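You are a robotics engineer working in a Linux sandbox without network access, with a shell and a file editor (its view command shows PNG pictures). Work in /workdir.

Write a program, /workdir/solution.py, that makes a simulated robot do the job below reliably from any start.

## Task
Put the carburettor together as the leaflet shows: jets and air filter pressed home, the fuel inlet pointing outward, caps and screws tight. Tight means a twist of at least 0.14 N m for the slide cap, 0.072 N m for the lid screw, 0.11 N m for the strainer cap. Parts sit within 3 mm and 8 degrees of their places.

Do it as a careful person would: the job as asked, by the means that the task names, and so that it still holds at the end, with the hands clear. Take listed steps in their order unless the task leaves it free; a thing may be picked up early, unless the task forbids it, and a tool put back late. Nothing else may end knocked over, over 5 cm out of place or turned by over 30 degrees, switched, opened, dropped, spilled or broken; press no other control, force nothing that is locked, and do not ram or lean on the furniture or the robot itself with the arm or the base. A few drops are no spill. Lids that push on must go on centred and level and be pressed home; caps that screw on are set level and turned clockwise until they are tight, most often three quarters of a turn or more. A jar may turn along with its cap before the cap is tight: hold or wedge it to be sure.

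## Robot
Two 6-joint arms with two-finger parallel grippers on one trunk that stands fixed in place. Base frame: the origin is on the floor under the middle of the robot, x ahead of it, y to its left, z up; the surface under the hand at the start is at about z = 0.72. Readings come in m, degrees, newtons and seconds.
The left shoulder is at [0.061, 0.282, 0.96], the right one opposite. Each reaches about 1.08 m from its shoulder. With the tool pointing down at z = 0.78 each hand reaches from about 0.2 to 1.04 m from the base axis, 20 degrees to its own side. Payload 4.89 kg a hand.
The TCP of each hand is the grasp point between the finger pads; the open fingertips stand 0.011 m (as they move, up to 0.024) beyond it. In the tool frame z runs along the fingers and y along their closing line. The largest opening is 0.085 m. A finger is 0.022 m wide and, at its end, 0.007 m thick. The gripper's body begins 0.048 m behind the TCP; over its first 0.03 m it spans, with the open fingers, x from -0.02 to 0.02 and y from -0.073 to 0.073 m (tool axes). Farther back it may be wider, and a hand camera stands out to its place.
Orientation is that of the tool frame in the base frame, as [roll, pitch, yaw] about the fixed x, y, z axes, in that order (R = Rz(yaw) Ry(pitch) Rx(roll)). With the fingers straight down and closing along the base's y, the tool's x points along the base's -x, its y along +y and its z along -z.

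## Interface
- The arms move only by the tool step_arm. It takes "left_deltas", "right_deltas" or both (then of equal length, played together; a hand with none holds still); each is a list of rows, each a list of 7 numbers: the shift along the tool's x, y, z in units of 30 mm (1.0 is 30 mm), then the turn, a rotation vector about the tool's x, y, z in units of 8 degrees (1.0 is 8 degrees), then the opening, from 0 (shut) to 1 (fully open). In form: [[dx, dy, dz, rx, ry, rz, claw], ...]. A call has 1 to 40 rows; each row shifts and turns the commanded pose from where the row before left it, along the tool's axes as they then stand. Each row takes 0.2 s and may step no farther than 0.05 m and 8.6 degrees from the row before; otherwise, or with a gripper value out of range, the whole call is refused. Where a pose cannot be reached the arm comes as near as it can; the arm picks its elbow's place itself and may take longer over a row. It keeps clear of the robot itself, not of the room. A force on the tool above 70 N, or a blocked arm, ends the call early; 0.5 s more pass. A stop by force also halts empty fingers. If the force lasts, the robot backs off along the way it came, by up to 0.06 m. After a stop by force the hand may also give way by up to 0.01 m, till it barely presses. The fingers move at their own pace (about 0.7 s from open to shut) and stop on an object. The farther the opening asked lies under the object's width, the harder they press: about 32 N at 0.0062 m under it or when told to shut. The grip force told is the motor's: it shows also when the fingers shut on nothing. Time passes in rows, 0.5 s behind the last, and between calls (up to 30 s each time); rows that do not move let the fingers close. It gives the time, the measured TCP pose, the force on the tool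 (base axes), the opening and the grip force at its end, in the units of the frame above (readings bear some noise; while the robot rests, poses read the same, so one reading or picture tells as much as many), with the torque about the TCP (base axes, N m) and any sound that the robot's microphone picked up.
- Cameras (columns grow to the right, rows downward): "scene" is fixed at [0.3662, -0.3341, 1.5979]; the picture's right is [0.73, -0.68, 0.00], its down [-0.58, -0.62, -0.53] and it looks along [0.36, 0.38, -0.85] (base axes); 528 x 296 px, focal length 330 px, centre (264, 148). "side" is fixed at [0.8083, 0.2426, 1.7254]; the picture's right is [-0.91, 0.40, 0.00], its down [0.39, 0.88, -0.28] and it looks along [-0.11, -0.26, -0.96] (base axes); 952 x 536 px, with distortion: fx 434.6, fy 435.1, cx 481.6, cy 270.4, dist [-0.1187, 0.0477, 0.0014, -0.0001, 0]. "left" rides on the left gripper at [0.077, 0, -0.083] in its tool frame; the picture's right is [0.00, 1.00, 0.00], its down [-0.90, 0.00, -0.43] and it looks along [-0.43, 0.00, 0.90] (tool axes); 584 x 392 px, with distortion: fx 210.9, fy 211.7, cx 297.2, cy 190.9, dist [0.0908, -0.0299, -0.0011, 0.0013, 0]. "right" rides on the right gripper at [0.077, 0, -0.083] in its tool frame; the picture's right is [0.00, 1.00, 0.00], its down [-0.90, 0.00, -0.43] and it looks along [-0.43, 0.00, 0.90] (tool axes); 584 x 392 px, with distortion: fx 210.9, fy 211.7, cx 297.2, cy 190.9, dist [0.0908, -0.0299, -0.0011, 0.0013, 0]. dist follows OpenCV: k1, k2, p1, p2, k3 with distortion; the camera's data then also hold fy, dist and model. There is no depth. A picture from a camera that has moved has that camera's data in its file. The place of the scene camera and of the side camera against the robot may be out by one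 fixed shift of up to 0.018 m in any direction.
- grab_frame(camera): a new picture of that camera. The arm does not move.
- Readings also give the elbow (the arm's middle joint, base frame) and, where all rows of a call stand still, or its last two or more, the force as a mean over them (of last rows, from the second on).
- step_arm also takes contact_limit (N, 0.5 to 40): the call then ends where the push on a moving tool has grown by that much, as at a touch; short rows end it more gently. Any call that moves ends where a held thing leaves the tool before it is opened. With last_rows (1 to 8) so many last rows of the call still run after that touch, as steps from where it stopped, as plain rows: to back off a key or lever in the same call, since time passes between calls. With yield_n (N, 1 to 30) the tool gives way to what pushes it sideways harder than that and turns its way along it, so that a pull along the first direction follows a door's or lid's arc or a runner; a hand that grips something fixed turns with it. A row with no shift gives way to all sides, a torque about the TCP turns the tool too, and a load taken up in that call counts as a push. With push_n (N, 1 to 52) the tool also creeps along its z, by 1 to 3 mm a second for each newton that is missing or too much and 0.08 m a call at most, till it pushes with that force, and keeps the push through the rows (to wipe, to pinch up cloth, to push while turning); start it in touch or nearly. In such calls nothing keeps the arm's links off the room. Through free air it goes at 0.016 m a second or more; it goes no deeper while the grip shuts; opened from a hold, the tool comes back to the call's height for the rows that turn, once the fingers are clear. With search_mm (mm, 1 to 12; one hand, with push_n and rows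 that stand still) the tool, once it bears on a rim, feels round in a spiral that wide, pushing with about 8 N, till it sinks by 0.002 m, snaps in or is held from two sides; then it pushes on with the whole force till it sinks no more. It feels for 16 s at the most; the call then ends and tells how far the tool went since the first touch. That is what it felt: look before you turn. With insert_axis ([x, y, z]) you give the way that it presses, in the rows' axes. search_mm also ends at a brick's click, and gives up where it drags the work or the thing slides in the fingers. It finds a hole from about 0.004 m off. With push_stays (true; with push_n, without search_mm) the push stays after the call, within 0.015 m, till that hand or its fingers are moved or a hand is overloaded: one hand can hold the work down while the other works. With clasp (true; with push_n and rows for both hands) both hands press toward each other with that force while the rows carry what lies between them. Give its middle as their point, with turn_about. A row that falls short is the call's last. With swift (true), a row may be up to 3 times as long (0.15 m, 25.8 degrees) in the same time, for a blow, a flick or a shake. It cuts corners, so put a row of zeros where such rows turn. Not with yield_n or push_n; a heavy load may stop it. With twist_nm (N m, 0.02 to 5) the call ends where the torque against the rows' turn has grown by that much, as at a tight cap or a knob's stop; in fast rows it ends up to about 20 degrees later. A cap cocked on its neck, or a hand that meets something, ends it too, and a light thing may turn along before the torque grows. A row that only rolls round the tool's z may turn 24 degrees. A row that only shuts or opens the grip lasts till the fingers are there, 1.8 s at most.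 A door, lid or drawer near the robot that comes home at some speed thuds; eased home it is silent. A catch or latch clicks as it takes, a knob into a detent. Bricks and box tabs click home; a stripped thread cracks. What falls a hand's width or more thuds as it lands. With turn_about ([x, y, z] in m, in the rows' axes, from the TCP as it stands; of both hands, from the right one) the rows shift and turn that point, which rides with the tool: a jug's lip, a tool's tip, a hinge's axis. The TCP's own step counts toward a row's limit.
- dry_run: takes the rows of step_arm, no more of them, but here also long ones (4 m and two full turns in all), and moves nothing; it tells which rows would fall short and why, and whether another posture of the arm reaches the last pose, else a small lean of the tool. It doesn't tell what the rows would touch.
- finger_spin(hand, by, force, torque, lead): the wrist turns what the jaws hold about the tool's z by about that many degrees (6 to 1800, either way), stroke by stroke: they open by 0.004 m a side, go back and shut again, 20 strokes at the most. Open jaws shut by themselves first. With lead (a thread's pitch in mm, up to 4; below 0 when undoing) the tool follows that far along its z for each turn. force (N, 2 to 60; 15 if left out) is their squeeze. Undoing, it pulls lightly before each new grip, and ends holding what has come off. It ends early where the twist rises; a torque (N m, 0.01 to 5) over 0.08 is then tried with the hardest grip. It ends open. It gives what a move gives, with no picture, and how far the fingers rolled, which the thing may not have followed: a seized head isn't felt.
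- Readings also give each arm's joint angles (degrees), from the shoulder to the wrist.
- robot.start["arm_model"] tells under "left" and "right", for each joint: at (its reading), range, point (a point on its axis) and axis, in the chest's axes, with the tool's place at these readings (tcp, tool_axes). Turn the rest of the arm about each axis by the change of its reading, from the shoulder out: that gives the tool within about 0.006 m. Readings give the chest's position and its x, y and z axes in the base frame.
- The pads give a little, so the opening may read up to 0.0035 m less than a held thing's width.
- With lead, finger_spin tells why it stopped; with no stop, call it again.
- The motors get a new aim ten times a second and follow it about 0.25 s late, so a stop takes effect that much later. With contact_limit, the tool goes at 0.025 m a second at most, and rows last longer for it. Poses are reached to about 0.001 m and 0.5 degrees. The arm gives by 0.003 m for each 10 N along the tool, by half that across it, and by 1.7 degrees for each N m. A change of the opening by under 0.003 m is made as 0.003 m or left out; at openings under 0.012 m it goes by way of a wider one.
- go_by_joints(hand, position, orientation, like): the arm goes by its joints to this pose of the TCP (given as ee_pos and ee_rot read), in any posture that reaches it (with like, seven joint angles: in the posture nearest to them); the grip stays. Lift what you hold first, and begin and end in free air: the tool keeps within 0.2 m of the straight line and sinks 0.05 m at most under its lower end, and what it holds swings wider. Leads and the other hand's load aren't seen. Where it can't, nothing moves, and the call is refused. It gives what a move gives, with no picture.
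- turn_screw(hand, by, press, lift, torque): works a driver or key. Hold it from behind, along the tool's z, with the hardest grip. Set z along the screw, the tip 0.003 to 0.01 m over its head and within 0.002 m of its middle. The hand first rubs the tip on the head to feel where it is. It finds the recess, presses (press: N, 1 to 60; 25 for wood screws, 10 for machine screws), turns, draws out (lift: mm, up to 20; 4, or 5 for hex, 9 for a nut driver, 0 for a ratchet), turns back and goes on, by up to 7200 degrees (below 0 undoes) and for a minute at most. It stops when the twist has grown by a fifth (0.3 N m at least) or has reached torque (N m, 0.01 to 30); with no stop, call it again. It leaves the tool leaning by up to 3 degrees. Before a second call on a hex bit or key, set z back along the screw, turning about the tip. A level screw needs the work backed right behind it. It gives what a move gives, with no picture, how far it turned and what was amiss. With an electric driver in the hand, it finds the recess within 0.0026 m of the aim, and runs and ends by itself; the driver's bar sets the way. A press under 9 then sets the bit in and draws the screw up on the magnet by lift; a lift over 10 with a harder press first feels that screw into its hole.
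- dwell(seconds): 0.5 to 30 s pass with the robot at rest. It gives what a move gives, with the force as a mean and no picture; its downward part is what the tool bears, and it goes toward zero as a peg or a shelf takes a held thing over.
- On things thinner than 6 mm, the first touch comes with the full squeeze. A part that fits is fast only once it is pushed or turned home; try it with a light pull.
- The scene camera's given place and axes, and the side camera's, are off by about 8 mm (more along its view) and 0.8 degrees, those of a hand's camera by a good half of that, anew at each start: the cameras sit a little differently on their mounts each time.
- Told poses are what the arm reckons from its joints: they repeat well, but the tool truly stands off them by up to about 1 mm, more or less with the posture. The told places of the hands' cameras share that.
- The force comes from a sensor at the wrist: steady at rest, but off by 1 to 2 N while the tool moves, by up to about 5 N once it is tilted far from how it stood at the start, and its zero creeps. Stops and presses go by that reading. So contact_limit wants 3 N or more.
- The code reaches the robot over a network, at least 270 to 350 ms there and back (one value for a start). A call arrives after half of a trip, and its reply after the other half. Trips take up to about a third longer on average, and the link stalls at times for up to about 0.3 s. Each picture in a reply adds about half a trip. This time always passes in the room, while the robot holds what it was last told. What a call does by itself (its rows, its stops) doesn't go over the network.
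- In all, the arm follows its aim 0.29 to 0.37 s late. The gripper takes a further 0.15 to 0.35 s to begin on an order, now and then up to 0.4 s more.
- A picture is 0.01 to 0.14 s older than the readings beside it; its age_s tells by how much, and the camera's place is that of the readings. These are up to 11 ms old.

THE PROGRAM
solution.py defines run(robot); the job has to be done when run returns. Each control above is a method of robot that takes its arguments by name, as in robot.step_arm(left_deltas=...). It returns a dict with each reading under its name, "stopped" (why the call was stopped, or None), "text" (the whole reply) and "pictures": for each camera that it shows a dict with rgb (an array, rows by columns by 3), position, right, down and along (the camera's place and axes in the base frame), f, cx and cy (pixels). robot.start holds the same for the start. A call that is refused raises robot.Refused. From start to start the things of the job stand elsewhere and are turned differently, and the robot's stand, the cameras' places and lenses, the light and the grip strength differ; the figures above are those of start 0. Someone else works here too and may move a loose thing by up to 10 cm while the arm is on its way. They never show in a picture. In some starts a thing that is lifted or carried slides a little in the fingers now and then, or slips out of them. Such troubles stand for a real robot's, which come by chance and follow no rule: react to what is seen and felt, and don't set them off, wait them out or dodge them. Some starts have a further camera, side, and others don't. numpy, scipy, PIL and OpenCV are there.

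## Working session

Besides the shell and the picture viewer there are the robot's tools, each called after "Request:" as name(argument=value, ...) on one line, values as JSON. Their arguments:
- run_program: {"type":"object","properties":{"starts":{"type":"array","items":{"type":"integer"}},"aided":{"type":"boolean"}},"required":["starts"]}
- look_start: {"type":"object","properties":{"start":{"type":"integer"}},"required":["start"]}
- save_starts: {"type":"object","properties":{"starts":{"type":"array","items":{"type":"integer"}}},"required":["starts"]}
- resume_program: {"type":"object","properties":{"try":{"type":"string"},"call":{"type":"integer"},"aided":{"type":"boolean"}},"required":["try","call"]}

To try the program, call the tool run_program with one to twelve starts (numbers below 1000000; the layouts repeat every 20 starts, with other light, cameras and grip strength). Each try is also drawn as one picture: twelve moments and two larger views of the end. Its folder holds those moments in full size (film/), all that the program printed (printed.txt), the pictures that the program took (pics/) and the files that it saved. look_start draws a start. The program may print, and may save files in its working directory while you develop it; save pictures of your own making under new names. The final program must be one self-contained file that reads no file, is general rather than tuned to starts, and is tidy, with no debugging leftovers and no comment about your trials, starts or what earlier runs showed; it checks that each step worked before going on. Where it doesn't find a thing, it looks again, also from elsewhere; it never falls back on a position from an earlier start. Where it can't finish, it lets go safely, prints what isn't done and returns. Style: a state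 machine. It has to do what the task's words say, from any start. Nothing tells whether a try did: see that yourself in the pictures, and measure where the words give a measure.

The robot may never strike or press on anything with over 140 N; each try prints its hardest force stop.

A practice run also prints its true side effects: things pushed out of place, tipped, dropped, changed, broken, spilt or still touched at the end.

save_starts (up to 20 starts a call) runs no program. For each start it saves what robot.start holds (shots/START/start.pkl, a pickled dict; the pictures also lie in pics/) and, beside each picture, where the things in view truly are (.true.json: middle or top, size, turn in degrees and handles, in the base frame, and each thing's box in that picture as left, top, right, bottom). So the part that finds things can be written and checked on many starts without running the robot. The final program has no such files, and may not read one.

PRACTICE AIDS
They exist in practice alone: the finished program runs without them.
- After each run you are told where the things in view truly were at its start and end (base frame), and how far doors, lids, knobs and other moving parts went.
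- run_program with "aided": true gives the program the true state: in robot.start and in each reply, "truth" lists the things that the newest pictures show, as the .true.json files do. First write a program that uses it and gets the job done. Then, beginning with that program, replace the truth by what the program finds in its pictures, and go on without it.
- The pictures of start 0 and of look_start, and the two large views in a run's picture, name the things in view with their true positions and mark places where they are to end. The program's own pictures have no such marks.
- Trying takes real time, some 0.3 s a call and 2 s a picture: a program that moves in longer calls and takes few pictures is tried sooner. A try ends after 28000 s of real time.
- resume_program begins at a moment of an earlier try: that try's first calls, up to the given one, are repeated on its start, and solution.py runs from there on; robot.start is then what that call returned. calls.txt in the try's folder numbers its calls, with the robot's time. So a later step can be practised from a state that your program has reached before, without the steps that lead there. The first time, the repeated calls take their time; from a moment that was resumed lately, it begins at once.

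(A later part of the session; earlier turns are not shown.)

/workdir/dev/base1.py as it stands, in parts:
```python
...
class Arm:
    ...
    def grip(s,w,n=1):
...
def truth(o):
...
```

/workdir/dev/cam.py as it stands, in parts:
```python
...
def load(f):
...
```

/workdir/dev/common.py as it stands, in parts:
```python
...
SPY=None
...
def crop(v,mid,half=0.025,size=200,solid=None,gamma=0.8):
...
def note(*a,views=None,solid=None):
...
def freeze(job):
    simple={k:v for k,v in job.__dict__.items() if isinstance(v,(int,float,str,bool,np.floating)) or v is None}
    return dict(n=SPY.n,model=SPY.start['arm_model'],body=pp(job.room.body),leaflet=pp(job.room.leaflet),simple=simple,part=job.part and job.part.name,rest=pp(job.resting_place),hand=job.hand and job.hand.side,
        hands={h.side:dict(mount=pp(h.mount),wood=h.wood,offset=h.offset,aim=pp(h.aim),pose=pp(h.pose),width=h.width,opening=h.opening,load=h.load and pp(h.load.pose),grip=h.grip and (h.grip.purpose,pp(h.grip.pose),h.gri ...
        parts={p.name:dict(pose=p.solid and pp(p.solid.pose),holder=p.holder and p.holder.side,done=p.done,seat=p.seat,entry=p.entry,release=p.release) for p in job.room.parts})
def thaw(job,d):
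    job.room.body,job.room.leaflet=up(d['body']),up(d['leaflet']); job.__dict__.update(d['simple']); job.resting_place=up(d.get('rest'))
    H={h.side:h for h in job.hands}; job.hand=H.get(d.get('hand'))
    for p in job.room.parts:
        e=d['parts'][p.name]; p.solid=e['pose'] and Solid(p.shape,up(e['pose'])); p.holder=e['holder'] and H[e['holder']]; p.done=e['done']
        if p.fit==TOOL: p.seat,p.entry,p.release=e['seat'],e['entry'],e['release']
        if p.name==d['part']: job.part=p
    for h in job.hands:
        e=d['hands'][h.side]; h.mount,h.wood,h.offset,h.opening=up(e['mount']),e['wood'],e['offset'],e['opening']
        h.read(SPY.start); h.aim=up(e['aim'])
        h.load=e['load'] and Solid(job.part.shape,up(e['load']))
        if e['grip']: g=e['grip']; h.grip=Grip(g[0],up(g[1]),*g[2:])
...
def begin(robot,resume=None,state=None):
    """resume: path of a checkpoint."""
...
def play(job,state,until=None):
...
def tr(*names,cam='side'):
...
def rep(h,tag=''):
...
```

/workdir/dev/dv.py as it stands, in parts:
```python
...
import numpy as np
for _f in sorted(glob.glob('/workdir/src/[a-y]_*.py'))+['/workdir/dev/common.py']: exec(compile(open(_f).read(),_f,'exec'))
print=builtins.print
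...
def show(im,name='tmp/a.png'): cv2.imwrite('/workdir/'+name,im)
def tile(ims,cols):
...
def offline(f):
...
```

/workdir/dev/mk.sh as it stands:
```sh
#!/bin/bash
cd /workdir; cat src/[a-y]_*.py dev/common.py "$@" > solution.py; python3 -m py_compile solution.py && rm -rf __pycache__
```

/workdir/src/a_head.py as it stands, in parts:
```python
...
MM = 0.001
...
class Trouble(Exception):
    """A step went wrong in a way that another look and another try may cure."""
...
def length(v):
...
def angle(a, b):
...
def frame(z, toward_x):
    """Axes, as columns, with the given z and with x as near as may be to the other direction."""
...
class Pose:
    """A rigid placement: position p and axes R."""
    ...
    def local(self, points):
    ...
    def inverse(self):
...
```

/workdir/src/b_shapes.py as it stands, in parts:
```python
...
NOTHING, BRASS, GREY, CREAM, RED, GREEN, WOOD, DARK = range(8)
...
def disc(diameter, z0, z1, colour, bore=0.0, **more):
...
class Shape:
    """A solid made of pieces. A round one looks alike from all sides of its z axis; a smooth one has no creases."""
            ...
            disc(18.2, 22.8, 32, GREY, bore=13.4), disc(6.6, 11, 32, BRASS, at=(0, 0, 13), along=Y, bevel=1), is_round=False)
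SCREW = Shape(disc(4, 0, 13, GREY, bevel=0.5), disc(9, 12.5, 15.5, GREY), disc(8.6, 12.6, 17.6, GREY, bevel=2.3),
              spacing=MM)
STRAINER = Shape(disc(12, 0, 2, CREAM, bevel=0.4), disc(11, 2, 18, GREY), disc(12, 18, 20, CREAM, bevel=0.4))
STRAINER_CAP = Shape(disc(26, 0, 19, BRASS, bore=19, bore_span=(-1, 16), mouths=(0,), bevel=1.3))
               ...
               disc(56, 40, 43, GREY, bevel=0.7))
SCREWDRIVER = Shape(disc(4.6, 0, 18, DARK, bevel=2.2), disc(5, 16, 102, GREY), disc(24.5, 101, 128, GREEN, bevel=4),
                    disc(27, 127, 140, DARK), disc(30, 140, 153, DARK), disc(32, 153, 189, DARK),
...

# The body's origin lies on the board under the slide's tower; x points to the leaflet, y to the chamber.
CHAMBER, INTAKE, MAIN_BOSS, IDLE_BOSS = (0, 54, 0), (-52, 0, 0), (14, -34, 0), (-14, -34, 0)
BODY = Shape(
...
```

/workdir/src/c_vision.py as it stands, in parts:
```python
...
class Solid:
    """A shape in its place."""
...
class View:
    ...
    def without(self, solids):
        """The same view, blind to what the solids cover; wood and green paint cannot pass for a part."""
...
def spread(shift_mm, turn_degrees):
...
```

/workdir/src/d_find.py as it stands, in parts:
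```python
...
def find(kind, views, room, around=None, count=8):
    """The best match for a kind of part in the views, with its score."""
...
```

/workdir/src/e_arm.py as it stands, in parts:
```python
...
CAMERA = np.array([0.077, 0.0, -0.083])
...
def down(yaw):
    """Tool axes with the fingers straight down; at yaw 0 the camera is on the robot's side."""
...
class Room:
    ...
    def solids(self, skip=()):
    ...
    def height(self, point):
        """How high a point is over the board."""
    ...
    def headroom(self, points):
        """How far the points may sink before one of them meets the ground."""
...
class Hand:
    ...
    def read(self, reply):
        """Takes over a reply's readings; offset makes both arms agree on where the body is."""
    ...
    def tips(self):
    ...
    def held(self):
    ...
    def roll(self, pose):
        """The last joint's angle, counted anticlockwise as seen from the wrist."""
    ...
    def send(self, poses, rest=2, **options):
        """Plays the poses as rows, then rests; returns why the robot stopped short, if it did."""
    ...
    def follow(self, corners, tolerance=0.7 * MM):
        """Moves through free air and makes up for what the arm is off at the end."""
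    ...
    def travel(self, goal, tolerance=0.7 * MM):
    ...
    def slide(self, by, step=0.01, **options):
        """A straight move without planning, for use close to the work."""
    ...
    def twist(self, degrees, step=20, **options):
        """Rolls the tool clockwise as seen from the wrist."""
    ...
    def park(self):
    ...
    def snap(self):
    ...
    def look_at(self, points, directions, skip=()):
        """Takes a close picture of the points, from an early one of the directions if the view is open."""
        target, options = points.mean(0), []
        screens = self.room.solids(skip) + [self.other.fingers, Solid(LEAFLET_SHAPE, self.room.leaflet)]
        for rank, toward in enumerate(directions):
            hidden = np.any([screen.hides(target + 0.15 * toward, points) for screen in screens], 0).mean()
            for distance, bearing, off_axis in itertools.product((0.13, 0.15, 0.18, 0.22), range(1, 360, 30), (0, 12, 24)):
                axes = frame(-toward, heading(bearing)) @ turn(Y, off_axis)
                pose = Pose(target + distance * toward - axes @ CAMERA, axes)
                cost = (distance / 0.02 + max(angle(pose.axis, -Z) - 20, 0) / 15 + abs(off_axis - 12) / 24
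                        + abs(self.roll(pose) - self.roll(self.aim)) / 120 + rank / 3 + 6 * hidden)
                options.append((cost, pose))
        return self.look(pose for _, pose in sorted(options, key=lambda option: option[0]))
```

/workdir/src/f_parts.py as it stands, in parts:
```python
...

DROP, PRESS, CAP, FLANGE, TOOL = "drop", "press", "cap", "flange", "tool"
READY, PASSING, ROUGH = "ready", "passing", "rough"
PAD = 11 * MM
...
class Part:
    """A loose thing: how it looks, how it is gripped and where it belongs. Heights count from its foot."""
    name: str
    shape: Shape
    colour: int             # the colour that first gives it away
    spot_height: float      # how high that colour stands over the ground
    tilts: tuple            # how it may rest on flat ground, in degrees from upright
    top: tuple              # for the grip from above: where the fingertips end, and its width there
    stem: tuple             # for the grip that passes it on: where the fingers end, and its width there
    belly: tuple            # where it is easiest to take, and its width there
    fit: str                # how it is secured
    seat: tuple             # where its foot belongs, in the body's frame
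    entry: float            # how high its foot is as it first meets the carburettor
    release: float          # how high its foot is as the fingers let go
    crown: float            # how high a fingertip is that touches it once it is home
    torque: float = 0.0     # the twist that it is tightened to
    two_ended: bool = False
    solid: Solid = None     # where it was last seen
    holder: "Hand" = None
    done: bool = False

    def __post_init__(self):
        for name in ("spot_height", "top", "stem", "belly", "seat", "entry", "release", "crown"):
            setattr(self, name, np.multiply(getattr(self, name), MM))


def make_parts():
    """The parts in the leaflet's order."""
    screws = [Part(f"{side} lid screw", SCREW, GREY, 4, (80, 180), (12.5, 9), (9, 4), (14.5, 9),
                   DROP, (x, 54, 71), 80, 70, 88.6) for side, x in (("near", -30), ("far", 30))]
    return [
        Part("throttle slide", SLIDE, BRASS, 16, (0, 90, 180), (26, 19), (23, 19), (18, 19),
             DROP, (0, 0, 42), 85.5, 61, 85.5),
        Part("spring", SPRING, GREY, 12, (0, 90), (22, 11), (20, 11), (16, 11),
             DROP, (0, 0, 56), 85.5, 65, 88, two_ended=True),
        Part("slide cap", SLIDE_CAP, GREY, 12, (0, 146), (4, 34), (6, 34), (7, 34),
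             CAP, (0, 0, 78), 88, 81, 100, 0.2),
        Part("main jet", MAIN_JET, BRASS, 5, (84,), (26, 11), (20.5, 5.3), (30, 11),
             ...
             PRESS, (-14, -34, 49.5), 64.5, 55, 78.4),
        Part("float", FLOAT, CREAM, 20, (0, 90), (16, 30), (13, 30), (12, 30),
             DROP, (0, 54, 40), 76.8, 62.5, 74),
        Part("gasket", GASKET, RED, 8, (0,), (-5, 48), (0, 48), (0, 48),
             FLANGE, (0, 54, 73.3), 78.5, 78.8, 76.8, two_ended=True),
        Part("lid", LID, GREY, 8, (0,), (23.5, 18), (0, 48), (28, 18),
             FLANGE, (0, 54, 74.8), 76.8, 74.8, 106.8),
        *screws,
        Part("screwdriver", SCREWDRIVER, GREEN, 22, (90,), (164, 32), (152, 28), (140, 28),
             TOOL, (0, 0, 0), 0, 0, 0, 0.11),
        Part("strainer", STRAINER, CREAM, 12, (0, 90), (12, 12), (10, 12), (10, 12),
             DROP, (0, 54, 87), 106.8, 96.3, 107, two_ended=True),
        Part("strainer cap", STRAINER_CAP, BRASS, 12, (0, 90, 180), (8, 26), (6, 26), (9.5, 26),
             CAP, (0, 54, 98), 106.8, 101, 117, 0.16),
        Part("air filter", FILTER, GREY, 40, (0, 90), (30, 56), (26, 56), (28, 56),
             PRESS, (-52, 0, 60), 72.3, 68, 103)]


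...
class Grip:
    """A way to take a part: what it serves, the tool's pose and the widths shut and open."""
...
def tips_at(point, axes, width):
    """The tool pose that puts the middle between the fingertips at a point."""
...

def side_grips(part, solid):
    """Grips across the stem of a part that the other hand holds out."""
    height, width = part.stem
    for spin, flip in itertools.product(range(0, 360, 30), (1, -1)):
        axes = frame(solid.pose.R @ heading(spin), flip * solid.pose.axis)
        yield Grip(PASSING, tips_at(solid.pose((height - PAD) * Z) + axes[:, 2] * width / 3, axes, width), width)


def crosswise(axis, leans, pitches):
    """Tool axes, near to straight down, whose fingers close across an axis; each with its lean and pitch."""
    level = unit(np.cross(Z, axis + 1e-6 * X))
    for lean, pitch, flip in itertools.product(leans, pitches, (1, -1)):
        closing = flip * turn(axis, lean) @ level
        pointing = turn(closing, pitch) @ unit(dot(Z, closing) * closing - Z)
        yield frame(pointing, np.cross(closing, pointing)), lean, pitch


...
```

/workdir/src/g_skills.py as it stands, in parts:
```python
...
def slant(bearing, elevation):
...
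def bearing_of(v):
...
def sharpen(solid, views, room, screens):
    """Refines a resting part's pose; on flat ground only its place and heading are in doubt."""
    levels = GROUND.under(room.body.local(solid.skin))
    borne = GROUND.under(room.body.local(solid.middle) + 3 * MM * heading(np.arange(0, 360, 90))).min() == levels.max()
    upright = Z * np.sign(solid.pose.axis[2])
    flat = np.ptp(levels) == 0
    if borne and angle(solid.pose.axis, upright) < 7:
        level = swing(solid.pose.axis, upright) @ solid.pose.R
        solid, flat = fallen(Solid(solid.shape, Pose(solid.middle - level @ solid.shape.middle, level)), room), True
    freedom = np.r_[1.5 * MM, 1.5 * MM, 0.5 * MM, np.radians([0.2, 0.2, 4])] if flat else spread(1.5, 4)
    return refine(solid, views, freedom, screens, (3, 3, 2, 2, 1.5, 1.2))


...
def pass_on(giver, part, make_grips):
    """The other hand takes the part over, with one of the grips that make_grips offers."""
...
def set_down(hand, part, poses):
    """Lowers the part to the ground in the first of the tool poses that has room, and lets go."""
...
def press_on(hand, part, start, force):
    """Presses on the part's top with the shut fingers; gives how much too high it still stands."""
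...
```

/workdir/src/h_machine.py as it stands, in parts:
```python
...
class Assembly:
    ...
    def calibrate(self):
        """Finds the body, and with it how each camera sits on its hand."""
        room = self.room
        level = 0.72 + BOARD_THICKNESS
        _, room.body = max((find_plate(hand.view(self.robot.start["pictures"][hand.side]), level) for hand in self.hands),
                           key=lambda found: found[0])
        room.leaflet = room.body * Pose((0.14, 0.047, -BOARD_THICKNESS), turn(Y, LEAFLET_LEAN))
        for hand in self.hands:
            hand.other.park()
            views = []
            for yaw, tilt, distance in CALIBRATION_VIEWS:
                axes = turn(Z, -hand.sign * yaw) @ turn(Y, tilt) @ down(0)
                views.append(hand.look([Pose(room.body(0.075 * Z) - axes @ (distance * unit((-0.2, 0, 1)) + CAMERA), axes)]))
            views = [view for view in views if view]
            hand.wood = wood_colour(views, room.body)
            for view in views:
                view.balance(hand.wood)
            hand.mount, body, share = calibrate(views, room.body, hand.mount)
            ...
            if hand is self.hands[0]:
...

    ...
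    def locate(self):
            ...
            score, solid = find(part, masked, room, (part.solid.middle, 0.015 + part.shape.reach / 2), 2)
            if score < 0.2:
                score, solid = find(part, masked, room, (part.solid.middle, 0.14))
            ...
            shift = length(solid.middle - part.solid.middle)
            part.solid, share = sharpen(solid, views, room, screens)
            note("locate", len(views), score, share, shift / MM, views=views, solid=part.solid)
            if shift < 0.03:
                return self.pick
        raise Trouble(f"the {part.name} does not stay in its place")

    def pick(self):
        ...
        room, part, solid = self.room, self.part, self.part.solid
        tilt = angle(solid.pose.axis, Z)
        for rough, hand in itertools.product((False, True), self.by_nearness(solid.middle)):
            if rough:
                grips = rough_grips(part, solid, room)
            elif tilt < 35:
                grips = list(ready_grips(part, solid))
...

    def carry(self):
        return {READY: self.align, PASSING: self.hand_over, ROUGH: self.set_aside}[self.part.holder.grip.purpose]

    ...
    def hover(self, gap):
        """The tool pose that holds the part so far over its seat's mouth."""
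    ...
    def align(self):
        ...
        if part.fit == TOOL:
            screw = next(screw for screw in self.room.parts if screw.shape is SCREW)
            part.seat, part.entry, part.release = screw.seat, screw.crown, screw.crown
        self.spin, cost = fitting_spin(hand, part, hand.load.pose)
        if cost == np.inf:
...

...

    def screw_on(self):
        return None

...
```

View /workdir/tmp/b.png

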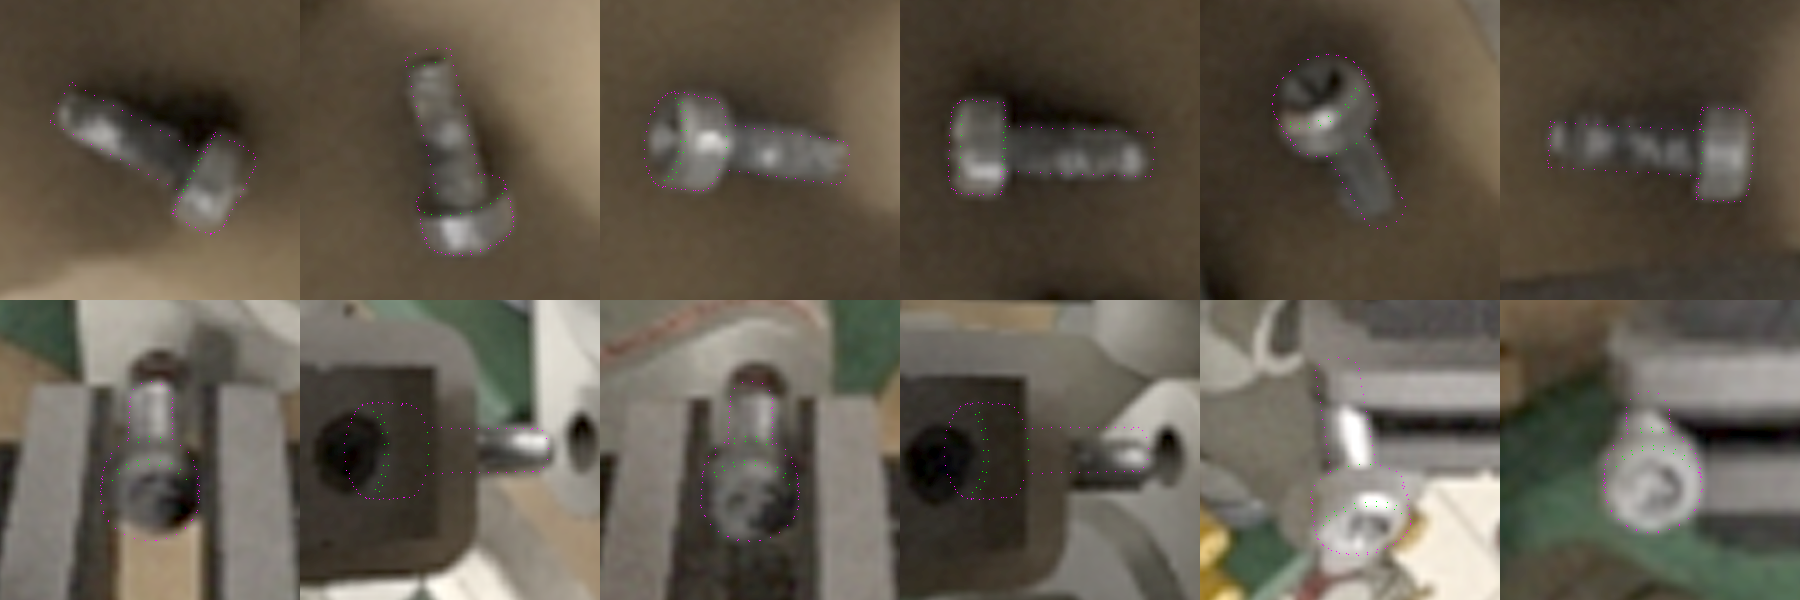

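```bash
cd /workdir && python3 - <<'EOF'
s=open('/workdir/src/b_shapes.py').read()
i=s.index("SCREW = Shape("); j=s.index("STRAINER = Shape(")
s=s[:i]+'''SCREW = Shape(disc(4.1, 0, 14.5, GREY, bevel=0.4), disc(8.7, 14, 17, GREY), disc(8.6, 14.1, 18.3, GREY, bevel=1.3),
              spacing=MM)
'''+s[j:]
i=s.index("SCREWDRIVER = Shape("); j=s.index("\n# The body's origin")
s=s[:i]+'''SCREWDRIVER = Shape(disc(4, 0, 13, DARK, bevel=1), disc(4.6, 13, 104, GREY), disc(25.8, 103, 128, GREEN, bevel=7),
                    disc(24.8, 113, 128, GREEN), disc(25.5, 128, 138, DARK), disc(29, 138, 147, DARK),
                    disc(31.5, 147, 194, DARK), disc(31.4, 174, 207.5, GREEN, bevel=15), is_smooth=True, spacing=2 * MM)
'''+s[j:]
open('/workdir/src/b_shapes.py','w').write(s)
s=open('/workdir/src/f_parts.py').read()
s=s.replace("(12.5, 9), (9, 4), (14.5, 9)","(13.8, 8.7), (10.5, 4), (16, 8.7)")
s=s.replace("80, 70, 88.6)","80, 70.5, 89)")
s=s.replace("(90,), (164, 32), (152, 28), (140, 28)","(86.5,), (170, 32), (162, 32), (155, 32)")
open('/workdir/src/f_parts.py','w').write(s)
s=open('/workdir/src/g_skills.py').read()
s=s.replace("flat else spread(1.5, 4)\n","flat else spread(1.5, 4)\n")
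open('/workdir/src/g_skills.py','w').write(s)
s=open('/workdir/src/e_arm.py').read()
s=s.replace('''                pose = Pose(target + distance * toward - axes @ CAMERA, axes)''','''                pose = Pose(target + (distance + farther) * toward - axes @ CAMERA, axes)''')
s=s.replace('''        target, options = points.mean(0), []
''','''        target, options = points.mean(0), []
        farther = max(length(points - target).max() - 0.05, 0)
''')
open('/workdir/src/e_arm.py','w').write(s)
s=open('/workdir/src/h_machine.py').read()
s=s.replace('''            part.solid, share = sharpen(solid, views, room, screens)
''','''            part.solid, share = sharpen(solid, views, room, screens)
            if part.fit == TOOL:
                part.solid.pose.R = frame(part.solid.pose.axis, Z)
''')
open('/workdir/src/h_machine.py','w').write(s)
EOF
cat > tmp/t.py <<'EOF'
exec(open('/workdir/dev/dv.py').read())
job,views,seen=offline('028_start7/n0641_locate failed'); room=job.room; part=job.part
screens=room.solids([part]); masked=[v.without(screens) for v in views]
score,solid=find(part,masked,room,(part.solid.middle,0.015+part.shape.reach/2),2); print(score)
s,share=sharpen(solid,views,room,screens); p=s.pose; print(share,angle(p.axis,Z),room.body.local(p([[0,0,0],[0,0,.102],[0,0,.2075]]))*1e3, room.headroom(s.skin))
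show(tile([crop(v,s.middle,0.115,640,s,0.65) for v in views],3))
EOF
python3 tmp/t.py
cat > dev/e10.py <<'EOF'
def run(robot):
    job,st=begin(robot,'/workdir/runs/028_start7/c0634.pkl')
    play(job,st,until=lambda j,s: j.part.fit==TOOL and s in('insert','survey'))
EOF
dev/mk.sh dev/e10.py
```

```text
0.2148088437823029
0.6254728877679697 85.75876527256071 [[-111.0231 -336.6089    3.6287]
 [-110.545  -234.8895   11.1745]
 [-110.0504 -129.6797   18.9791]] -0.0015806268237057186
```

```bash
cd /workdir && sed -i 's/if score < 0.2:/if score < 0.15:/' src/h_machine.py && dev/mk.sh dev/e10.py
```

```text
(no output)
```

Request:
resume_program(try="028_start7", call=634, aided=true)

```text
start 7: the program ran to its end; ended at 1634 s after 40 calls; force stops 0; side effects: cb driver is still touched; picture: runs/029_start7/film.png
truly, at the start (base frame, m): throttle slide middle [0.751, -0.034, 0.75], turned 150.0 degrees; slide spring middle [0.739, 0.048, 0.748], turned -102.0 degrees; float middle [0.669, 0.238, 0.749], turned -136.0 degrees; lid gasket middle [0.69, 0.325, 0.745], turned -90.0 degrees; chamber lid middle [0.612, 0.466, 0.748], turned 121.0 degrees; fuel strainer middle [0.721, 0.405, 0.742], turned 147.0 degrees; slide cap middle [0.726, -0.185, 0.743], turned 61.0 degrees; main jet middle [0.619, -0.086, 0.737], turned -62.0 degrees; idle jet middle [0.752, -0.104, 0.736], turned 23.0 degrees; air filter middle [0.64, -0.213, 0.753], turned -15.0 degrees; lid screw middle [0.701, 0.451, 0.735], turned 104.0 degrees; lid screw middle [0.697, 0.473, 0.735], turned 51.0 degrees; strainer cap middle [0.56, 0.25, 0.741], turned -24.0 degrees; carburettor body middle [0.64, 0.1, 0.775], turned -90.0 degrees; carburettor board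 middle [0.625, 0.1, 0.739], turned -90.0 degrees; leaflet middle [0.881, 0.147, 0.853], turned -90.0 degrees
truly, at the end (base frame, m): lid gasket middle [0.64, 0.155, 0.807], turned -91.0 degrees; chamber lid middle [0.64, 0.159, 0.823], turned -91.0 degrees; fuel strainer middle [0.721, 0.405, 0.742], turned 147.0 degrees; slide cap middle [0.64, 0.1, 0.821], turned 64.0 degrees; main jet middle [0.654, 0.066, 0.793], turned -161.0 degrees; idle jet middle [0.626, 0.066, 0.797], turned -166.0 degrees; air filter middle [0.64, -0.213, 0.753], turned -15.0 degrees; lid screw middle [0.67, 0.154, 0.812], turned 93.0 degrees; lid screw middle [0.61, 0.154, 0.812], turned 108.0 degrees; strainer cap middle [0.56, 0.25, 0.741], turned -24.0 degrees; cross screwdriver middle [0.606, 0.153, 0.929], turned -124.0 degrees; carburettor body middle [0.64, 0.1, 0.775], turned -90.0 degrees; carburettor board middle [0.625, 0.1, 0.739], turned -90.0 degrees; leaflet middle [0.881, 0.147, 0.853], turned -90.0 degrees; old engine middle [0.636, -0.656, 0.852], turned -90.0 degrees
```

```bash
cd /workdir && d=$(ls -d runs/* | tail -1); cat $d/log.txt | cut -c1-200 | grep -v '^stopped'; python3 dev/sheet.py tmp/a.png 2 1 - $d/n*.png
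```

```text
634 choose far lid screw  t=0 real=0
634 locate screwdriver  t=0 real=0
   641: locate 3 0.21 0.66 1.07  | err [ 0.1  1.8 -4.3] tilt 86/0
641 pick screwdriver  t=1538 real=12
   641: grip right passing 44.00 0.22 0.00 False 
   646: pre-grasp 0.67 0.55 
   647: approach False 0.24 
650 carry screwdriver  t=1560 real=22
650 hand_over screwdriver  t=1560 real=22
   656: passing 2 0.72 [-0.5 -0.  -1.3]mm [-0.   0.6 -0.5]deg  | err [ 1.   3.4 -3.6] tilt 43/43
   662: taker False [0.3  0.47 0.3 ] 
667 align screwdriver  t=1608 real=45
   673: held 2 0.61 [ 0.8  0.2 -0.3]mm [-0.4 -0.7 -0.1]deg  | err [2.9 2.4 0.2] tilt 1/87
END 674 insert real=59
```

```bash
cd /workdir && cat > dev/e11.py <<'EOF'
def run(robot):
    job,st=begin(robot,'/workdir/runs/029_start7/c0674.pkl')
    part=job.part; h=part.holder; room=job.room
    print('load',h.load.pose.p,h.load.pose.axis,h.width)
    for x in (-30,30):
        part.seat=np.array([x,54,71])*MM; part.entry=0.089
        h.travel(job.hover(0.012))
        h.follow([job.hover(5*MM)],0.25*MM)
        for k in range(3):
            r=h.read(SPY.turn_screw(hand=h.side,by=3600,press=10,lift=4,torque=0.11)); h.aim=h.pose
            print({k:v for k,v in r.items() if not k.startswith(('left','right','chest','text','pictures','truth'))})
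            rep(h); print(room.body.local(h.held.pose.p)*1e3, angle(h.pose.axis,-Z), f'real {time.time()-SPY.t0:.0f}'); tr('lid screw','cross screwdriver')
            if r['stopped']: break
        h.slide(0.02*Z)
    play(job,None)
EOF
dev/mk.sh dev/e11.py
```

```text
(no output)
```

Request:
resume_program(try="029_start7", call=674, aided=true)

```text
start 7: the program ran to its end; ended at 1949 s after 25 calls; force stops 0; side effects: cb driver is still touched; picture: runs/030_start7/film.png
truly, at the start (base frame, m): throttle slide middle [0.751, -0.034, 0.75], turned 150.0 degrees; slide spring middle [0.739, 0.048, 0.748], turned -102.0 degrees; float middle [0.669, 0.238, 0.749], turned -136.0 degrees; lid gasket middle [0.69, 0.325, 0.745], turned -90.0 degrees; chamber lid middle [0.612, 0.466, 0.748], turned 121.0 degrees; fuel strainer middle [0.721, 0.405, 0.742], turned 147.0 degrees; slide cap middle [0.726, -0.185, 0.743], turned 61.0 degrees; main jet middle [0.619, -0.086, 0.737], turned -62.0 degrees; idle jet middle [0.752, -0.104, 0.736], turned 23.0 degrees; air filter middle [0.64, -0.213, 0.753], turned -15.0 degrees; lid screw middle [0.701, 0.451, 0.735], turned 104.0 degrees; lid screw middle [0.697, 0.473, 0.735], turned 51.0 degrees; strainer cap middle [0.56, 0.25, 0.741], turned -24.0 degrees; carburettor body middle [0.64, 0.1, 0.775], turned -90.0 degrees; carburettor board middle [0.625, 0.1, 0.739], turned -90.0 degrees; leaflet middle [0.881, 0.147, 0.853], turned -90.0 degrees
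truly, at the end (base frame, m): lid gasket middle [0.641, 0.154, 0.807], turned -91.0 degrees; chamber lid middle [0.641, 0.158, 0.823], turned -91.0 degrees; fuel strainer middle [0.721, 0.405, 0.742], turned 147.0 degrees; slide cap middle [0.64, 0.1, 0.821], turned 64.0 degrees; main jet middle [0.654, 0.066, 0.793], turned -161.0 degrees; idle jet middle [0.626, 0.066, 0.797], turned -166.0 degrees; air filter middle [0.64, -0.213, 0.753], turned -15.0 degrees; lid screw middle [0.61, 0.154, 0.808], turned 88.0 degrees; strainer cap middle [0.56, 0.25, 0.741], turned -24.0 degrees; cross screwdriver middle [0.668, 0.156, 0.936], turned 172.0 degrees; carburettor body middle [0.64, 0.1, 0.775], turned -90.0 degrees; leaflet middle [0.881, 0.147, 0.853], turned -90.0 degrees; carburettor board middle [0.625, 0.1, 0.739], turned -90.0 degrees; old engine middle [0.636, -0.656, 0.852], turned -90.0 degrees
```

```bash
cd /workdir && d=$(ls -d runs/* | tail -1); cat $d/log.txt | cut -c1-700 | grep -v '^stopped'
```

```text
load [-0.0004  0.0007  0.1939] [ 0.0126 -0.0036 -0.9999] 0.0297
      [679 turn_screw] turned: 664.0
{'stopped': None, 'clock': 1698.7, 'turned': 664.0}
     tips [-28.2  53.5 259. ] roll -133 F [-0.3  0.2 -0.7] M [-0.03 -0.04 -0.03] w 0.0297 28.7
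[-30.0436  54.9818  88.9646] 1.0049870634584188 real 51
   TRUE lid screw [30.1 53.6 80.4] 93.0 0 [71. 89.]
   TRUE lid screw [-29.9  53.6  79.4] 129.0 0 [70. 88.]
   TRUE cross screwdriver [-31.9  57.6 192.4] 135.0 86 [ 89. 295.]
      [681 turn_screw] turned: 909.0
{'stopped': None, 'clock': 1755.4, 'turned': 909.0}
     tips [-27.9  52.6 257.1] roll -113 F [ 0.2 -0.2 -0.9] M [ 0.01  0.03 -0.02] w 0.0297 28.7
[-31.326   53.9139  87.0898] 1.4142107523764211 real 94
   TRUE lid screw [30.1 53.6 80.4] 93.0 0 [71. 89.]
   TRUE lid screw [-29.9  53.6  77.4] -33.0 0 [68. 86.]
   TRUE cross screwdriver [-31.9  55.6 191.4] 150.0 86 [ 88. 294.]
      [683 turn_screw] turned: 185.0 | stopped: the twist has grown
{'stopped': 'the twist has grown', 'clock': 1780.2, 'turned': 185.0}
     tips [-27.4  51.2 253.3] roll 6 F [-0.1  0.3  1.5] M [-0.04  0.03 -0.02] w 0.0297 28.5
[-28.0193  52.5993  83.2514] 0.4472128836240264 real 119
   TRUE lid screw [30.1 53.6 80.4] 93.0 0 [71. 89.]
   TRUE lid screw [-29.9  53.6  76.4] 88.0 0 [67. 85.]
   TRUE cross screwdriver [-29.9  48.6 185.4] -97.0 87 [ 82. 287.]
      [693 turn_screw] turned: 554.0
{'stopped': None, 'clock': 1854.1, 'turned': 554.0}
     tips [ 32.3  53.4 261.1] roll -128 F [ 0.3  0.1 -0.4] M [-0.03  0.05 -0.03] w 0.0297 28.4
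[30.1464 53.5131 91.0591] 0.8062208458959814 real 175
   TRUE lid screw [30.1 53.6 79.4] -136.0 0 [70. 88.]
   TRUE lid screw [-29.9  53.6  76.4] 88.0 0 [67. 85.]
   TRUE cross screwdriver [ 28.1  56.6 193.4] 144.0 86 [ 90. 296.]
      [695 turn_screw] turned: 908.0
{'stopped': None, 'clock': 1909.3, 'turned': 908.0}
     tips [ 31.9  53.  258.7] roll -108 F [-0.1 -0.1 -0.7] M [-0.01  0.   -0.03] w 0.0297 28.7
[29.2756 53.7502 88.6692] 1.1045355514767767 real 223
   TRUE lid screw [30.1 53.6 77.4] 63.0 0 [68. 86.]
   TRUE lid screw [-29.9  53.6  76.4] 88.0 0 [67. 85.]
   TRUE cross screwdriver [ 27.1  55.6 191.4] 155.0 86 [ 88. 294.]
      [697 turn_screw] turned: 183.0 | stopped: the twist has grown
{'stopped': 'the twist has grown', 'clock': 1945.8, 'turned': 183.0}
     tips [ 33.1  54.5 261.7] roll -90 F [-0.4  0.   1.2] M [ 0.04 -0.01 -0.15] w 0.0196 29.0
[31.4044 52.0697 92.1733] 0.9999883089510123 real 271
   TRUE lid screw [30.1 53.6 76.4] 73.0 0 [67. 85.]
   TRUE lid screw [-29.9  53.6  76.4] 88.0 0 [67. 85.]
   TRUE cross screwdriver [ 28.1  55.6 185.4] 172.0 86 [ 82. 288.]
END 699 None real=274
```

```bash
cd /workdir && cat > dev/e11.py <<'EOF'
def run(robot):
    job,st=begin(robot,'/workdir/runs/030_start7/c0699.pkl','choose')
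    part=job.part; h=part.holder; room=job.room
    rep(h); h.snap(); tr('cross screwdriver')
    h.other.look_at(h.tips[None],[slant(b,10) for b in (bearing_of(h.pose.R[:,0])+180,bearing_of(h.pose.R[:,0])+160,bearing_of(h.pose.R[:,0])+200,bearing_of(h.pose.R[:,0]))])
    h.other.look_at(h.tips[None],[slant(b,10) for b in (bearing_of(h.pose.R[:,1])+180,bearing_of(h.pose.R[:,1]))])
EOF
dev/mk.sh dev/e11.py
```

```text
(no output)
```

Request:
resume_program(try="030_start7", call=699, aided=true)

```text
start 7: the program ran to its end; ended at 1957 s after 4 calls; force stops 0; side effects: cb driver is still touched; picture: runs/031_start7/film.png
truly, at the start (base frame, m): throttle slide middle [0.751, -0.034, 0.75], turned 150.0 degrees; slide spring middle [0.739, 0.048, 0.748], turned -102.0 degrees; float middle [0.669, 0.238, 0.749], turned -136.0 degrees; lid gasket middle [0.69, 0.325, 0.745], turned -90.0 degrees; chamber lid middle [0.612, 0.466, 0.748], turned 121.0 degrees; fuel strainer middle [0.721, 0.405, 0.742], turned 147.0 degrees; slide cap middle [0.726, -0.185, 0.743], turned 61.0 degrees; main jet middle [0.619, -0.086, 0.737], turned -62.0 degrees; idle jet middle [0.752, -0.104, 0.736], turned 23.0 degrees; air filter middle [0.64, -0.213, 0.753], turned -15.0 degrees; lid screw middle [0.701, 0.451, 0.735], turned 104.0 degrees; lid screw middle [0.697, 0.473, 0.735], turned 51.0 degrees; strainer cap middle [0.56, 0.25, 0.741], turned -24.0 degrees; carburettor body middle [0.64, 0.1, 0.775], turned -90.0 degrees; carburettor board middle [0.625, 0.1, 0.739], turned -90.0 degrees; leaflet middle [0.881, 0.147, 0.853], turned -90.0 degrees
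truly, at the end (base frame, m): lid gasket middle [0.64, 0.155, 0.807], turned -91.0 degrees; chamber lid middle [0.641, 0.159, 0.823], turned -91.0 degrees; fuel strainer middle [0.721, 0.405, 0.742], turned 147.0 degrees; slide cap middle [0.64, 0.1, 0.821], turned 64.0 degrees; main jet middle [0.654, 0.066, 0.793], turned -161.0 degrees; idle jet middle [0.626, 0.066, 0.797], turned -166.0 degrees; air filter middle [0.64, -0.213, 0.753], turned -15.0 degrees; lid screw middle [0.67, 0.154, 0.808], turned 80.0 degrees; lid screw middle [0.61, 0.154, 0.808], turned 88.0 degrees; strainer cap middle [0.56, 0.25, 0.741], turned -24.0 degrees; cross screwdriver middle [0.668, 0.156, 0.937], turned 176.0 degrees; leaflet middle [0.881, 0.147, 0.853], turned -90.0 degrees; carburettor body middle [0.64, 0.1, 0.775], turned -90.0 degrees; carburettor board middle [0.625, 0.1, 0.739], turned -90.0 degrees
```

```bash
cd /workdir && d=$(ls -d runs/* | tail -1); cat $d/log.txt | cut -c1-700 | grep -v '^stopped'; python3 dev/sheet.py tmp/a.png 3 1 - $d/pics/*right.png $d/pics/*left.png
```

```text
     tips [ 32.8  54.3 277.6] roll -97 F [-0.2  0.2 -1.2] M [-0.05 -0.03 -0.03] w 0.0297 28.6
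   TRUE cross screwdriver [ 28.1  55.6 205.4] 176.0 86 [102. 308.]
```

View /workdir/tmp/a.png

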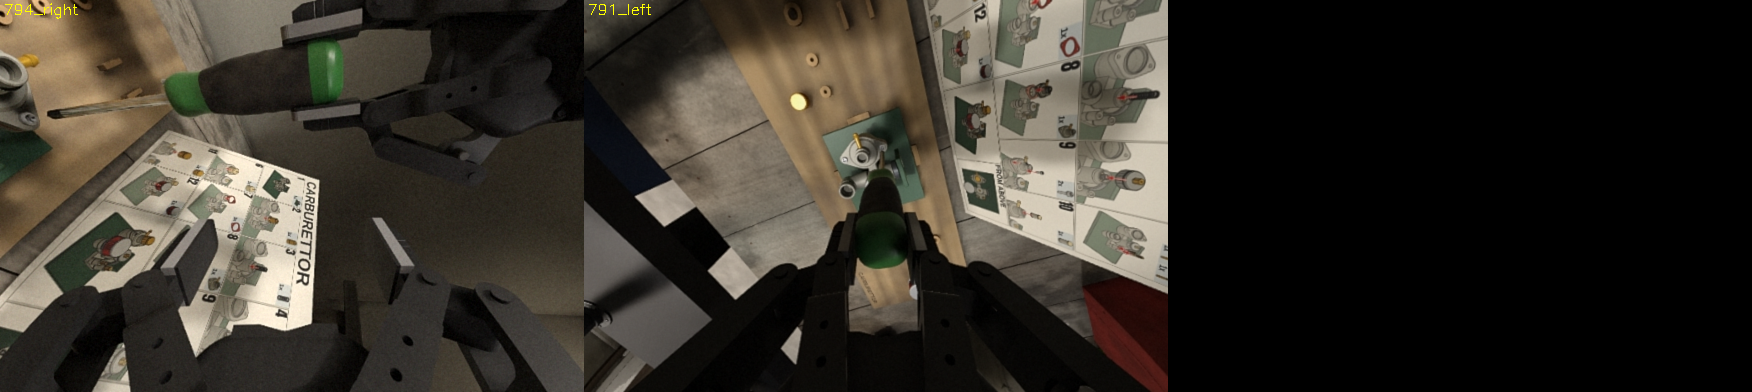

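```bash
cd /workdir && cat > dev/e11.py <<'EOF'
def run(robot):
    job,st=begin(robot,'/workdir/runs/029_start7/c0674.pkl')
    part=job.part; h=part.holder; room=job.room; h.aim=h.pose
    def st(tag):
        h.read(SPY.dwell(seconds=0.5)); SPY.grab_frame(camera='side')
        sc=[t for t in SPY.truth['lid screw'] if t['centre'][0]<0.64]
        print(tag,'roll %.1f'%h.roll(h.pose),'Mz',h.moment[2],'F',h.force,'z %.1f'%(room.height(h.tips)*1e3),'w',h.width,[t['yaw'] for t in sc],SPY.truth['cross screwdriver'][0]['yaw'])
    st('start')
    h.send([],3,push_n=8); st('push')
    for k in range(16):
        h.twist(4,push_n=8); st(k)
    for k in range(6):
        h.twist(-4,push_n=8); st(-k)
EOF
dev/mk.sh dev/e11.py
```

```text
(no output)
```

Request:
resume_program(try="030_start7", call=683, aided=true)

```text
start 7: the program ran to its end; ended at 1876 s after 71 calls; force stops 0; side effects: cb driver is still touched; picture: runs/032_start7/film.png
truly, at the start (base frame, m): throttle slide middle [0.751, -0.034, 0.75], turned 150.0 degrees; slide spring middle [0.739, 0.048, 0.748], turned -102.0 degrees; float middle [0.669, 0.238, 0.749], turned -136.0 degrees; lid gasket middle [0.69, 0.325, 0.745], turned -90.0 degrees; chamber lid middle [0.612, 0.466, 0.748], turned 121.0 degrees; fuel strainer middle [0.721, 0.405, 0.742], turned 147.0 degrees; slide cap middle [0.726, -0.185, 0.743], turned 61.0 degrees; main jet middle [0.619, -0.086, 0.737], turned -62.0 degrees; idle jet middle [0.752, -0.104, 0.736], turned 23.0 degrees; air filter middle [0.64, -0.213, 0.753], turned -15.0 degrees; lid screw middle [0.701, 0.451, 0.735], turned 104.0 degrees; lid screw middle [0.697, 0.473, 0.735], turned 51.0 degrees; strainer cap middle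 [0.56, 0.25, 0.741], turned -24.0 degrees; carburettor body middle [0.64, 0.1, 0.775], turned -90.0 degrees; carburettor board middle [0.625, 0.1, 0.739], turned -90.0 degrees; leaflet middle [0.881, 0.147, 0.853], turned -90.0 degrees
truly, at the end (base frame, m): lid gasket middle [0.641, 0.154, 0.807], turned -90.0 degrees; chamber lid middle [0.641, 0.158, 0.823], turned -89.0 degrees; fuel strainer middle [0.721, 0.405, 0.742], turned 147.0 degrees; slide cap middle [0.641, 0.1, 0.821], turned 64.0 degrees; main jet middle [0.655, 0.066, 0.793], turned -161.0 degrees; idle jet middle [0.627, 0.066, 0.797], turned -166.0 degrees; air filter middle [0.64, -0.213, 0.753], turned -15.0 degrees; lid screw middle [0.671, 0.154, 0.812], turned 93.0 degrees; lid screw middle [0.611, 0.154, 0.808], turned 47.0 degrees; strainer cap middle [0.56, 0.25, 0.741], turned -24.0 degrees; cross screwdriver middle [0.609, 0.151, 0.917], turned -141.0 degrees; carburettor body middle [0.641, 0.1, 0.775], turned -90.0 degrees; carburettor board middle [0.625, 0.1, 0.739], turned -90.0 degrees; leaflet middle [0.881, 0.147, 0.853], turned -90.0 degrees; old engine middle [0.636, -0.656, 0.852], turned -90.0 degrees
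```

```bash
cd /workdir && d=$(ls -d runs/* | tail -1); cat $d/log.txt | cut -c1-300 | grep -v '^stopped'
```

```text
start roll 6.5 Mz -0.03 F [0.1 0.3 0.2] z 254.5 w 0.0297 [89.0] -96.0
push roll 6.5 Mz -0.02 F [-0.6  0.3  6.4] z 254.5 w 0.0297 [89.0] -97.0
0 roll 2.7 Mz -0.01 F [-0.5  0.5  7. ] z 254.5 w 0.0297 [89.0] -101.0
1 roll -1.3 Mz -0.01 F [-0.4  0.   6.8] z 254.5 w 0.0297 [89.0] -108.0
2 roll -5.4 Mz 0.08 F [-0.8 -0.2  8.7] z 254.4 w 0.0297 [87.0] -108.0
3 roll -9.4 Mz 0.06 F [-0.3  0.1  6.8] z 254.4 w 0.0297 [83.0] -113.0
4 roll -13.3 Mz 0.09 F [-0.3  0.1  7.3] z 254.4 w 0.0297 [79.0] -115.0
5 roll -17.1 Mz 0.14 F [-1.   0.2  8.4] z 254.4 w 0.0297 [75.0] -120.0
6 roll -21.1 Mz 0.15 F [-0.9 -0.2  8.8] z 254.6 w 0.0297 [71.0] -126.0
7 roll -25.0 Mz 0.16 F [-1.1  0.   8.6] z 254.6 w 0.0297 [67.0] -131.0
8 roll -29.1 Mz 0.17 F [-1.1  0.2  6.8] z 254.6 w 0.0297 [63.0] -136.0
9 roll -32.9 Mz 0.24 F [-0.9  0.5  8.6] z 254.5 w 0.0297 [59.0] -141.0
10 roll -36.8 Mz 0.25 F [-0.5  0.6  9.4] z 254.5 w 0.0297 [55.0] -146.0
11 roll -40.6 Mz 0.27 F [-1.   0.3  7.3] z 254.5 w 0.0297 [52.0] -151.0
12 roll -44.6 Mz 0.31 F [-0.8  0.3  6.5] z 254.4 w 0.0297 [48.0] -154.0
13 roll -48.9 Mz 0.39 F [-1.  -0.5  6.5] z 254.4 w 0.0297 [44.0] -158.0
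14 roll -52.9 Mz 0.32 F [-1.9  0.8  7.7] z 254.4 w 0.0297 [40.0] -162.0
15 roll -56.9 Mz 0.48 F [-1.3 -0.4  7.5] z 254.4 w 0.0297 [36.0] -156.0
0 roll -53.4 Mz -0.01 F [-0.3 -0.3  7.1] z 254.5 w 0.0297 [36.0] -158.0
-1 roll -49.8 Mz -0.04 F [-0.2 -0.5  6.5] z 254.5 w 0.0297 [36.0] -151.0
-2 roll -45.5 Mz -0.07 F [-0.6 -0.5  7.2] z 254.5 w 0.0297 [36.0] -151.0
-3 roll -41.7 Mz -0.22 F [-0.5  0.3  7.2] z 254.3 w 0.0297 [39.0] -152.0
-4 roll -38.0 Mz -0.29 F [-0.5  0.3  8.5] z 254.3 w 0.0297 [43.0] -143.0
-5 roll -34.0 Mz -0.31 F [ 0.  -0.5  8.8] z 254.7 w 0.0297 [47.0] -141.0
```

```bash
cd /workdir
python3 - <<'EOF'
s=open('/workdir/src/f_parts.py').read()
i=s.index("def side_grips("); j=s.index("def crosswise(")
s=s[:i]+'''def return_grips(part, solid):
    """Grips across the screwdriver's handle, from the side that lay upward."""
    height, width = part.stem
    for forward, flip in itertools.product((0, 5, 10, 15), (1, -1)):
        axes = frame(-solid.pose.R[:, 0], flip * solid.pose.axis)
        point = solid.pose((height - PAD - forward * MM) * Z) + axes[:, 2] * width / 3
        yield Grip(PASSING, tips_at(point, axes, width), width, forward / 10)


'''+s[j:]
s=s.replace("    done: bool = False\n","    done: bool = False\n    tight: bool = False\n")
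s=s.replace("80, 70.5, 89)","80, 70.5, 89, 0.18)").replace("TOOL, (0, 0, 0), 0, 0, 0, 0.11)","TOOL, (0, 0, 0), 89, 89, 0)")
s=s.replace('DROP, PRESS, CAP, FLANGE, TOOL =','SCREW_TRAVEL = 4 * MM\nDROP, PRESS, CAP, FLANGE, TOOL =')
open('/workdir/src/f_parts.py','w').write(s)

s=open('/workdir/src/g_skills.py').read()
s+='''

def tighten(hand, torque, idle, push):
    """Turns clockwise in small steps until the wrist feels the torque; tells whether it did."""
    for _ in range(14):
        hand.twist(5, push_n=push)
        note("twist", hand.moment[2] - idle, hand.room.height(hand.tips) / MM)
        if hand.moment[2] - idle >= torque:
            return True
    return False
'''
open('/workdir/src/g_skills.py','w').write(s)

s=open('/workdir/src/h_machine.py').read()
s=s.replace('''        tilt = angle(solid.pose.axis, Z)
''','''        tilt = angle(solid.pose.axis, Z)
        if part.fit == TOOL and not self.loose_screws() and length(solid.skin - self.resting_place(part.shape.skin)).max() < 0.025:
            part.done = True
            return self.choose
''')
s=s.replace('''                if part.fit == TOOL:
                    self.resting_place = solid.pose
''','''                if part.fit == TOOL and not self.resting_place:
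                    self.resting_place = solid.pose
''')
s=s.replace('''    def carry(self):
''','''    def loose_screws(self):
        return [part for part in self.room.parts if part.shape is SCREW and not part.tight]

    def carry(self):
        if self.part.fit == TOOL and not self.loose_screws():
            return self.put_back
''')
s=s.replace('''            screw = next(screw for screw in self.room.parts if screw.shape is SCREW)
            part.seat, part.entry, part.release = screw.seat, screw.crown, screw.crown
''','''            part.seat = self.loose_screws()[0].seat
''')
s=s.replace('''        hand.other.park()
        return self.insert
''','''        hand.other.park()
        return self.drive if part.fit == TOOL else self.insert
''')
s=s.replace('''    def screw_on(self):
''','''    def drive(self):
        """Turns a screw in with the screwdriver until it is tight, then feels that its head is down."""
        hand, screw = self.part.holder, self.loose_screws()[0]
        hand.follow([self.hover(5 * MM)], 0.25 * MM)
        idle, stopped = hand.moment[2], None
        for _ in range(5):
            stopped = hand.read(self.robot.turn_screw(hand=hand.side, by=3600, press=10, lift=4, torque=0.12))["stopped"]
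            hand.aim = hand.pose
            if stopped:
                break
        tight = "twist" in (stopped or "") and tighten(hand, screw.torque, idle, 8)
        if tight:
            hand.twist(-3, push_n=8)
        hand.slide(0.03 * Z)
        tr("lid screw")
        if not tight:
            raise Trouble(f"the {screw.name} did not tighten: {stopped}")
        hand.park()
        if press_on(hand.other, screw, screw.crown, 4) > 1.5 * MM - SCREW_TRAVEL:
            raise Trouble(f"the head of the {screw.name} is not down")
        screw.tight = True
        return self.carry

    def put_back(self):
        """Lays the screwdriver down as it was found."""
        if self.part.holder.grip.purpose == READY:
            pass_on(self.part.holder, self.part, return_grips)
        hand = self.part.holder
        hand.other.park()
        set_down(hand, self.part, [self.resting_place * hand.load.pose.inverse()])
        return self.locate

    def screw_on(self):
''')
open('/workdir/src/h_machine.py','w').write(s)
s=open('/workdir/dev/common.py').read()
s=s.replace("done=p.done,seat","done=p.done,tight=p.tight,seat").replace("p.done=e['done']\n","p.done=e['done']; p.tight=e.get('tight',False)\n")
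s=s.replace("p.seat,p.entry,p.release=e['seat'],e['entry'],e['release']","p.seat=e['seat']")
open('/workdir/dev/common.py','w').write(s)
EOF
cat > dev/e10.py <<'EOF'
def run(robot):
    job,st=begin(robot,'/workdir/runs/029_start7/c0674.pkl','drive')
    p=[p for p in job.room.parts if p.name=='strainer'][0]; p.solid=Solid(STRAINER,job.room.body*Pose((0.081,0.305,0)))
    play(job,st,until=lambda j,s: s in('survey',) or j.part.name=='strainer' and s=='insert')
EOF
dev/mk.sh dev/e10.py
```

```text
(no output)
```

Request:
resume_program(try="029_start7", call=674, aided=true)

```text
start 7: the program ran to its end; ended at 2226 s after 115 calls; force stops 0; side effects: cb strainer is still touched; picture: runs/033_start7/film.png
truly, at the start (base frame, m): throttle slide middle [0.751, -0.034, 0.75], turned 150.0 degrees; slide spring middle [0.739, 0.048, 0.748], turned -102.0 degrees; float middle [0.669, 0.238, 0.749], turned -136.0 degrees; lid gasket middle [0.69, 0.325, 0.745], turned -90.0 degrees; chamber lid middle [0.612, 0.466, 0.748], turned 121.0 degrees; fuel strainer middle [0.721, 0.405, 0.742], turned 147.0 degrees; slide cap middle [0.726, -0.185, 0.743], turned 61.0 degrees; main jet middle [0.619, -0.086, 0.737], turned -62.0 degrees; idle jet middle [0.752, -0.104, 0.736], turned 23.0 degrees; air filter middle [0.64, -0.213, 0.753], turned -15.0 degrees; lid screw middle [0.701, 0.451, 0.735], turned 104.0 degrees; lid screw middle [0.697, 0.473, 0.735], turned 51.0 degrees; strainer cap middle [0.56, 0.25, 0.741], turned -24.0 degrees; carburettor body middle [0.64, 0.1, 0.775], turned -90.0 degrees; carburettor board middle [0.625, 0.1, 0.739], turned -90.0 degrees; leaflet middle [0.881, 0.147, 0.853], turned -90.0 degrees
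truly, at the end (base frame, m): lid gasket middle [0.641, 0.154, 0.807], turned -91.0 degrees; chamber lid middle [0.641, 0.158, 0.823], turned -91.0 degrees; fuel strainer middle [0.638, 0.155, 0.855], turned -87.0 degrees; slide cap middle [0.64, 0.1, 0.821], turned 64.0 degrees; main jet middle [0.655, 0.066, 0.793], turned -161.0 degrees; idle jet middle [0.627, 0.066, 0.797], turned -166.0 degrees; air filter middle [0.64, -0.213, 0.753], turned -15.0 degrees; lid screw middle [0.67, 0.154, 0.808], turned 70.0 degrees; lid screw middle [0.61, 0.154, 0.808], turned 78.0 degrees; strainer cap middle [0.56, 0.25, 0.741], turned -24.0 degrees; carburettor body middle [0.64, 0.1, 0.775], turned -90.0 degrees; carburettor board middle [0.625, 0.1, 0.739], turned -90.0 degrees; leaflet middle [0.881, 0.147, 0.853], turned -90.0 degrees; cross screwdriver middle [0.533, -0.135, 0.747], turned -90.0 degrees; old engine middle [0.636, -0.656, 0.852], turned -90.0 degrees
```

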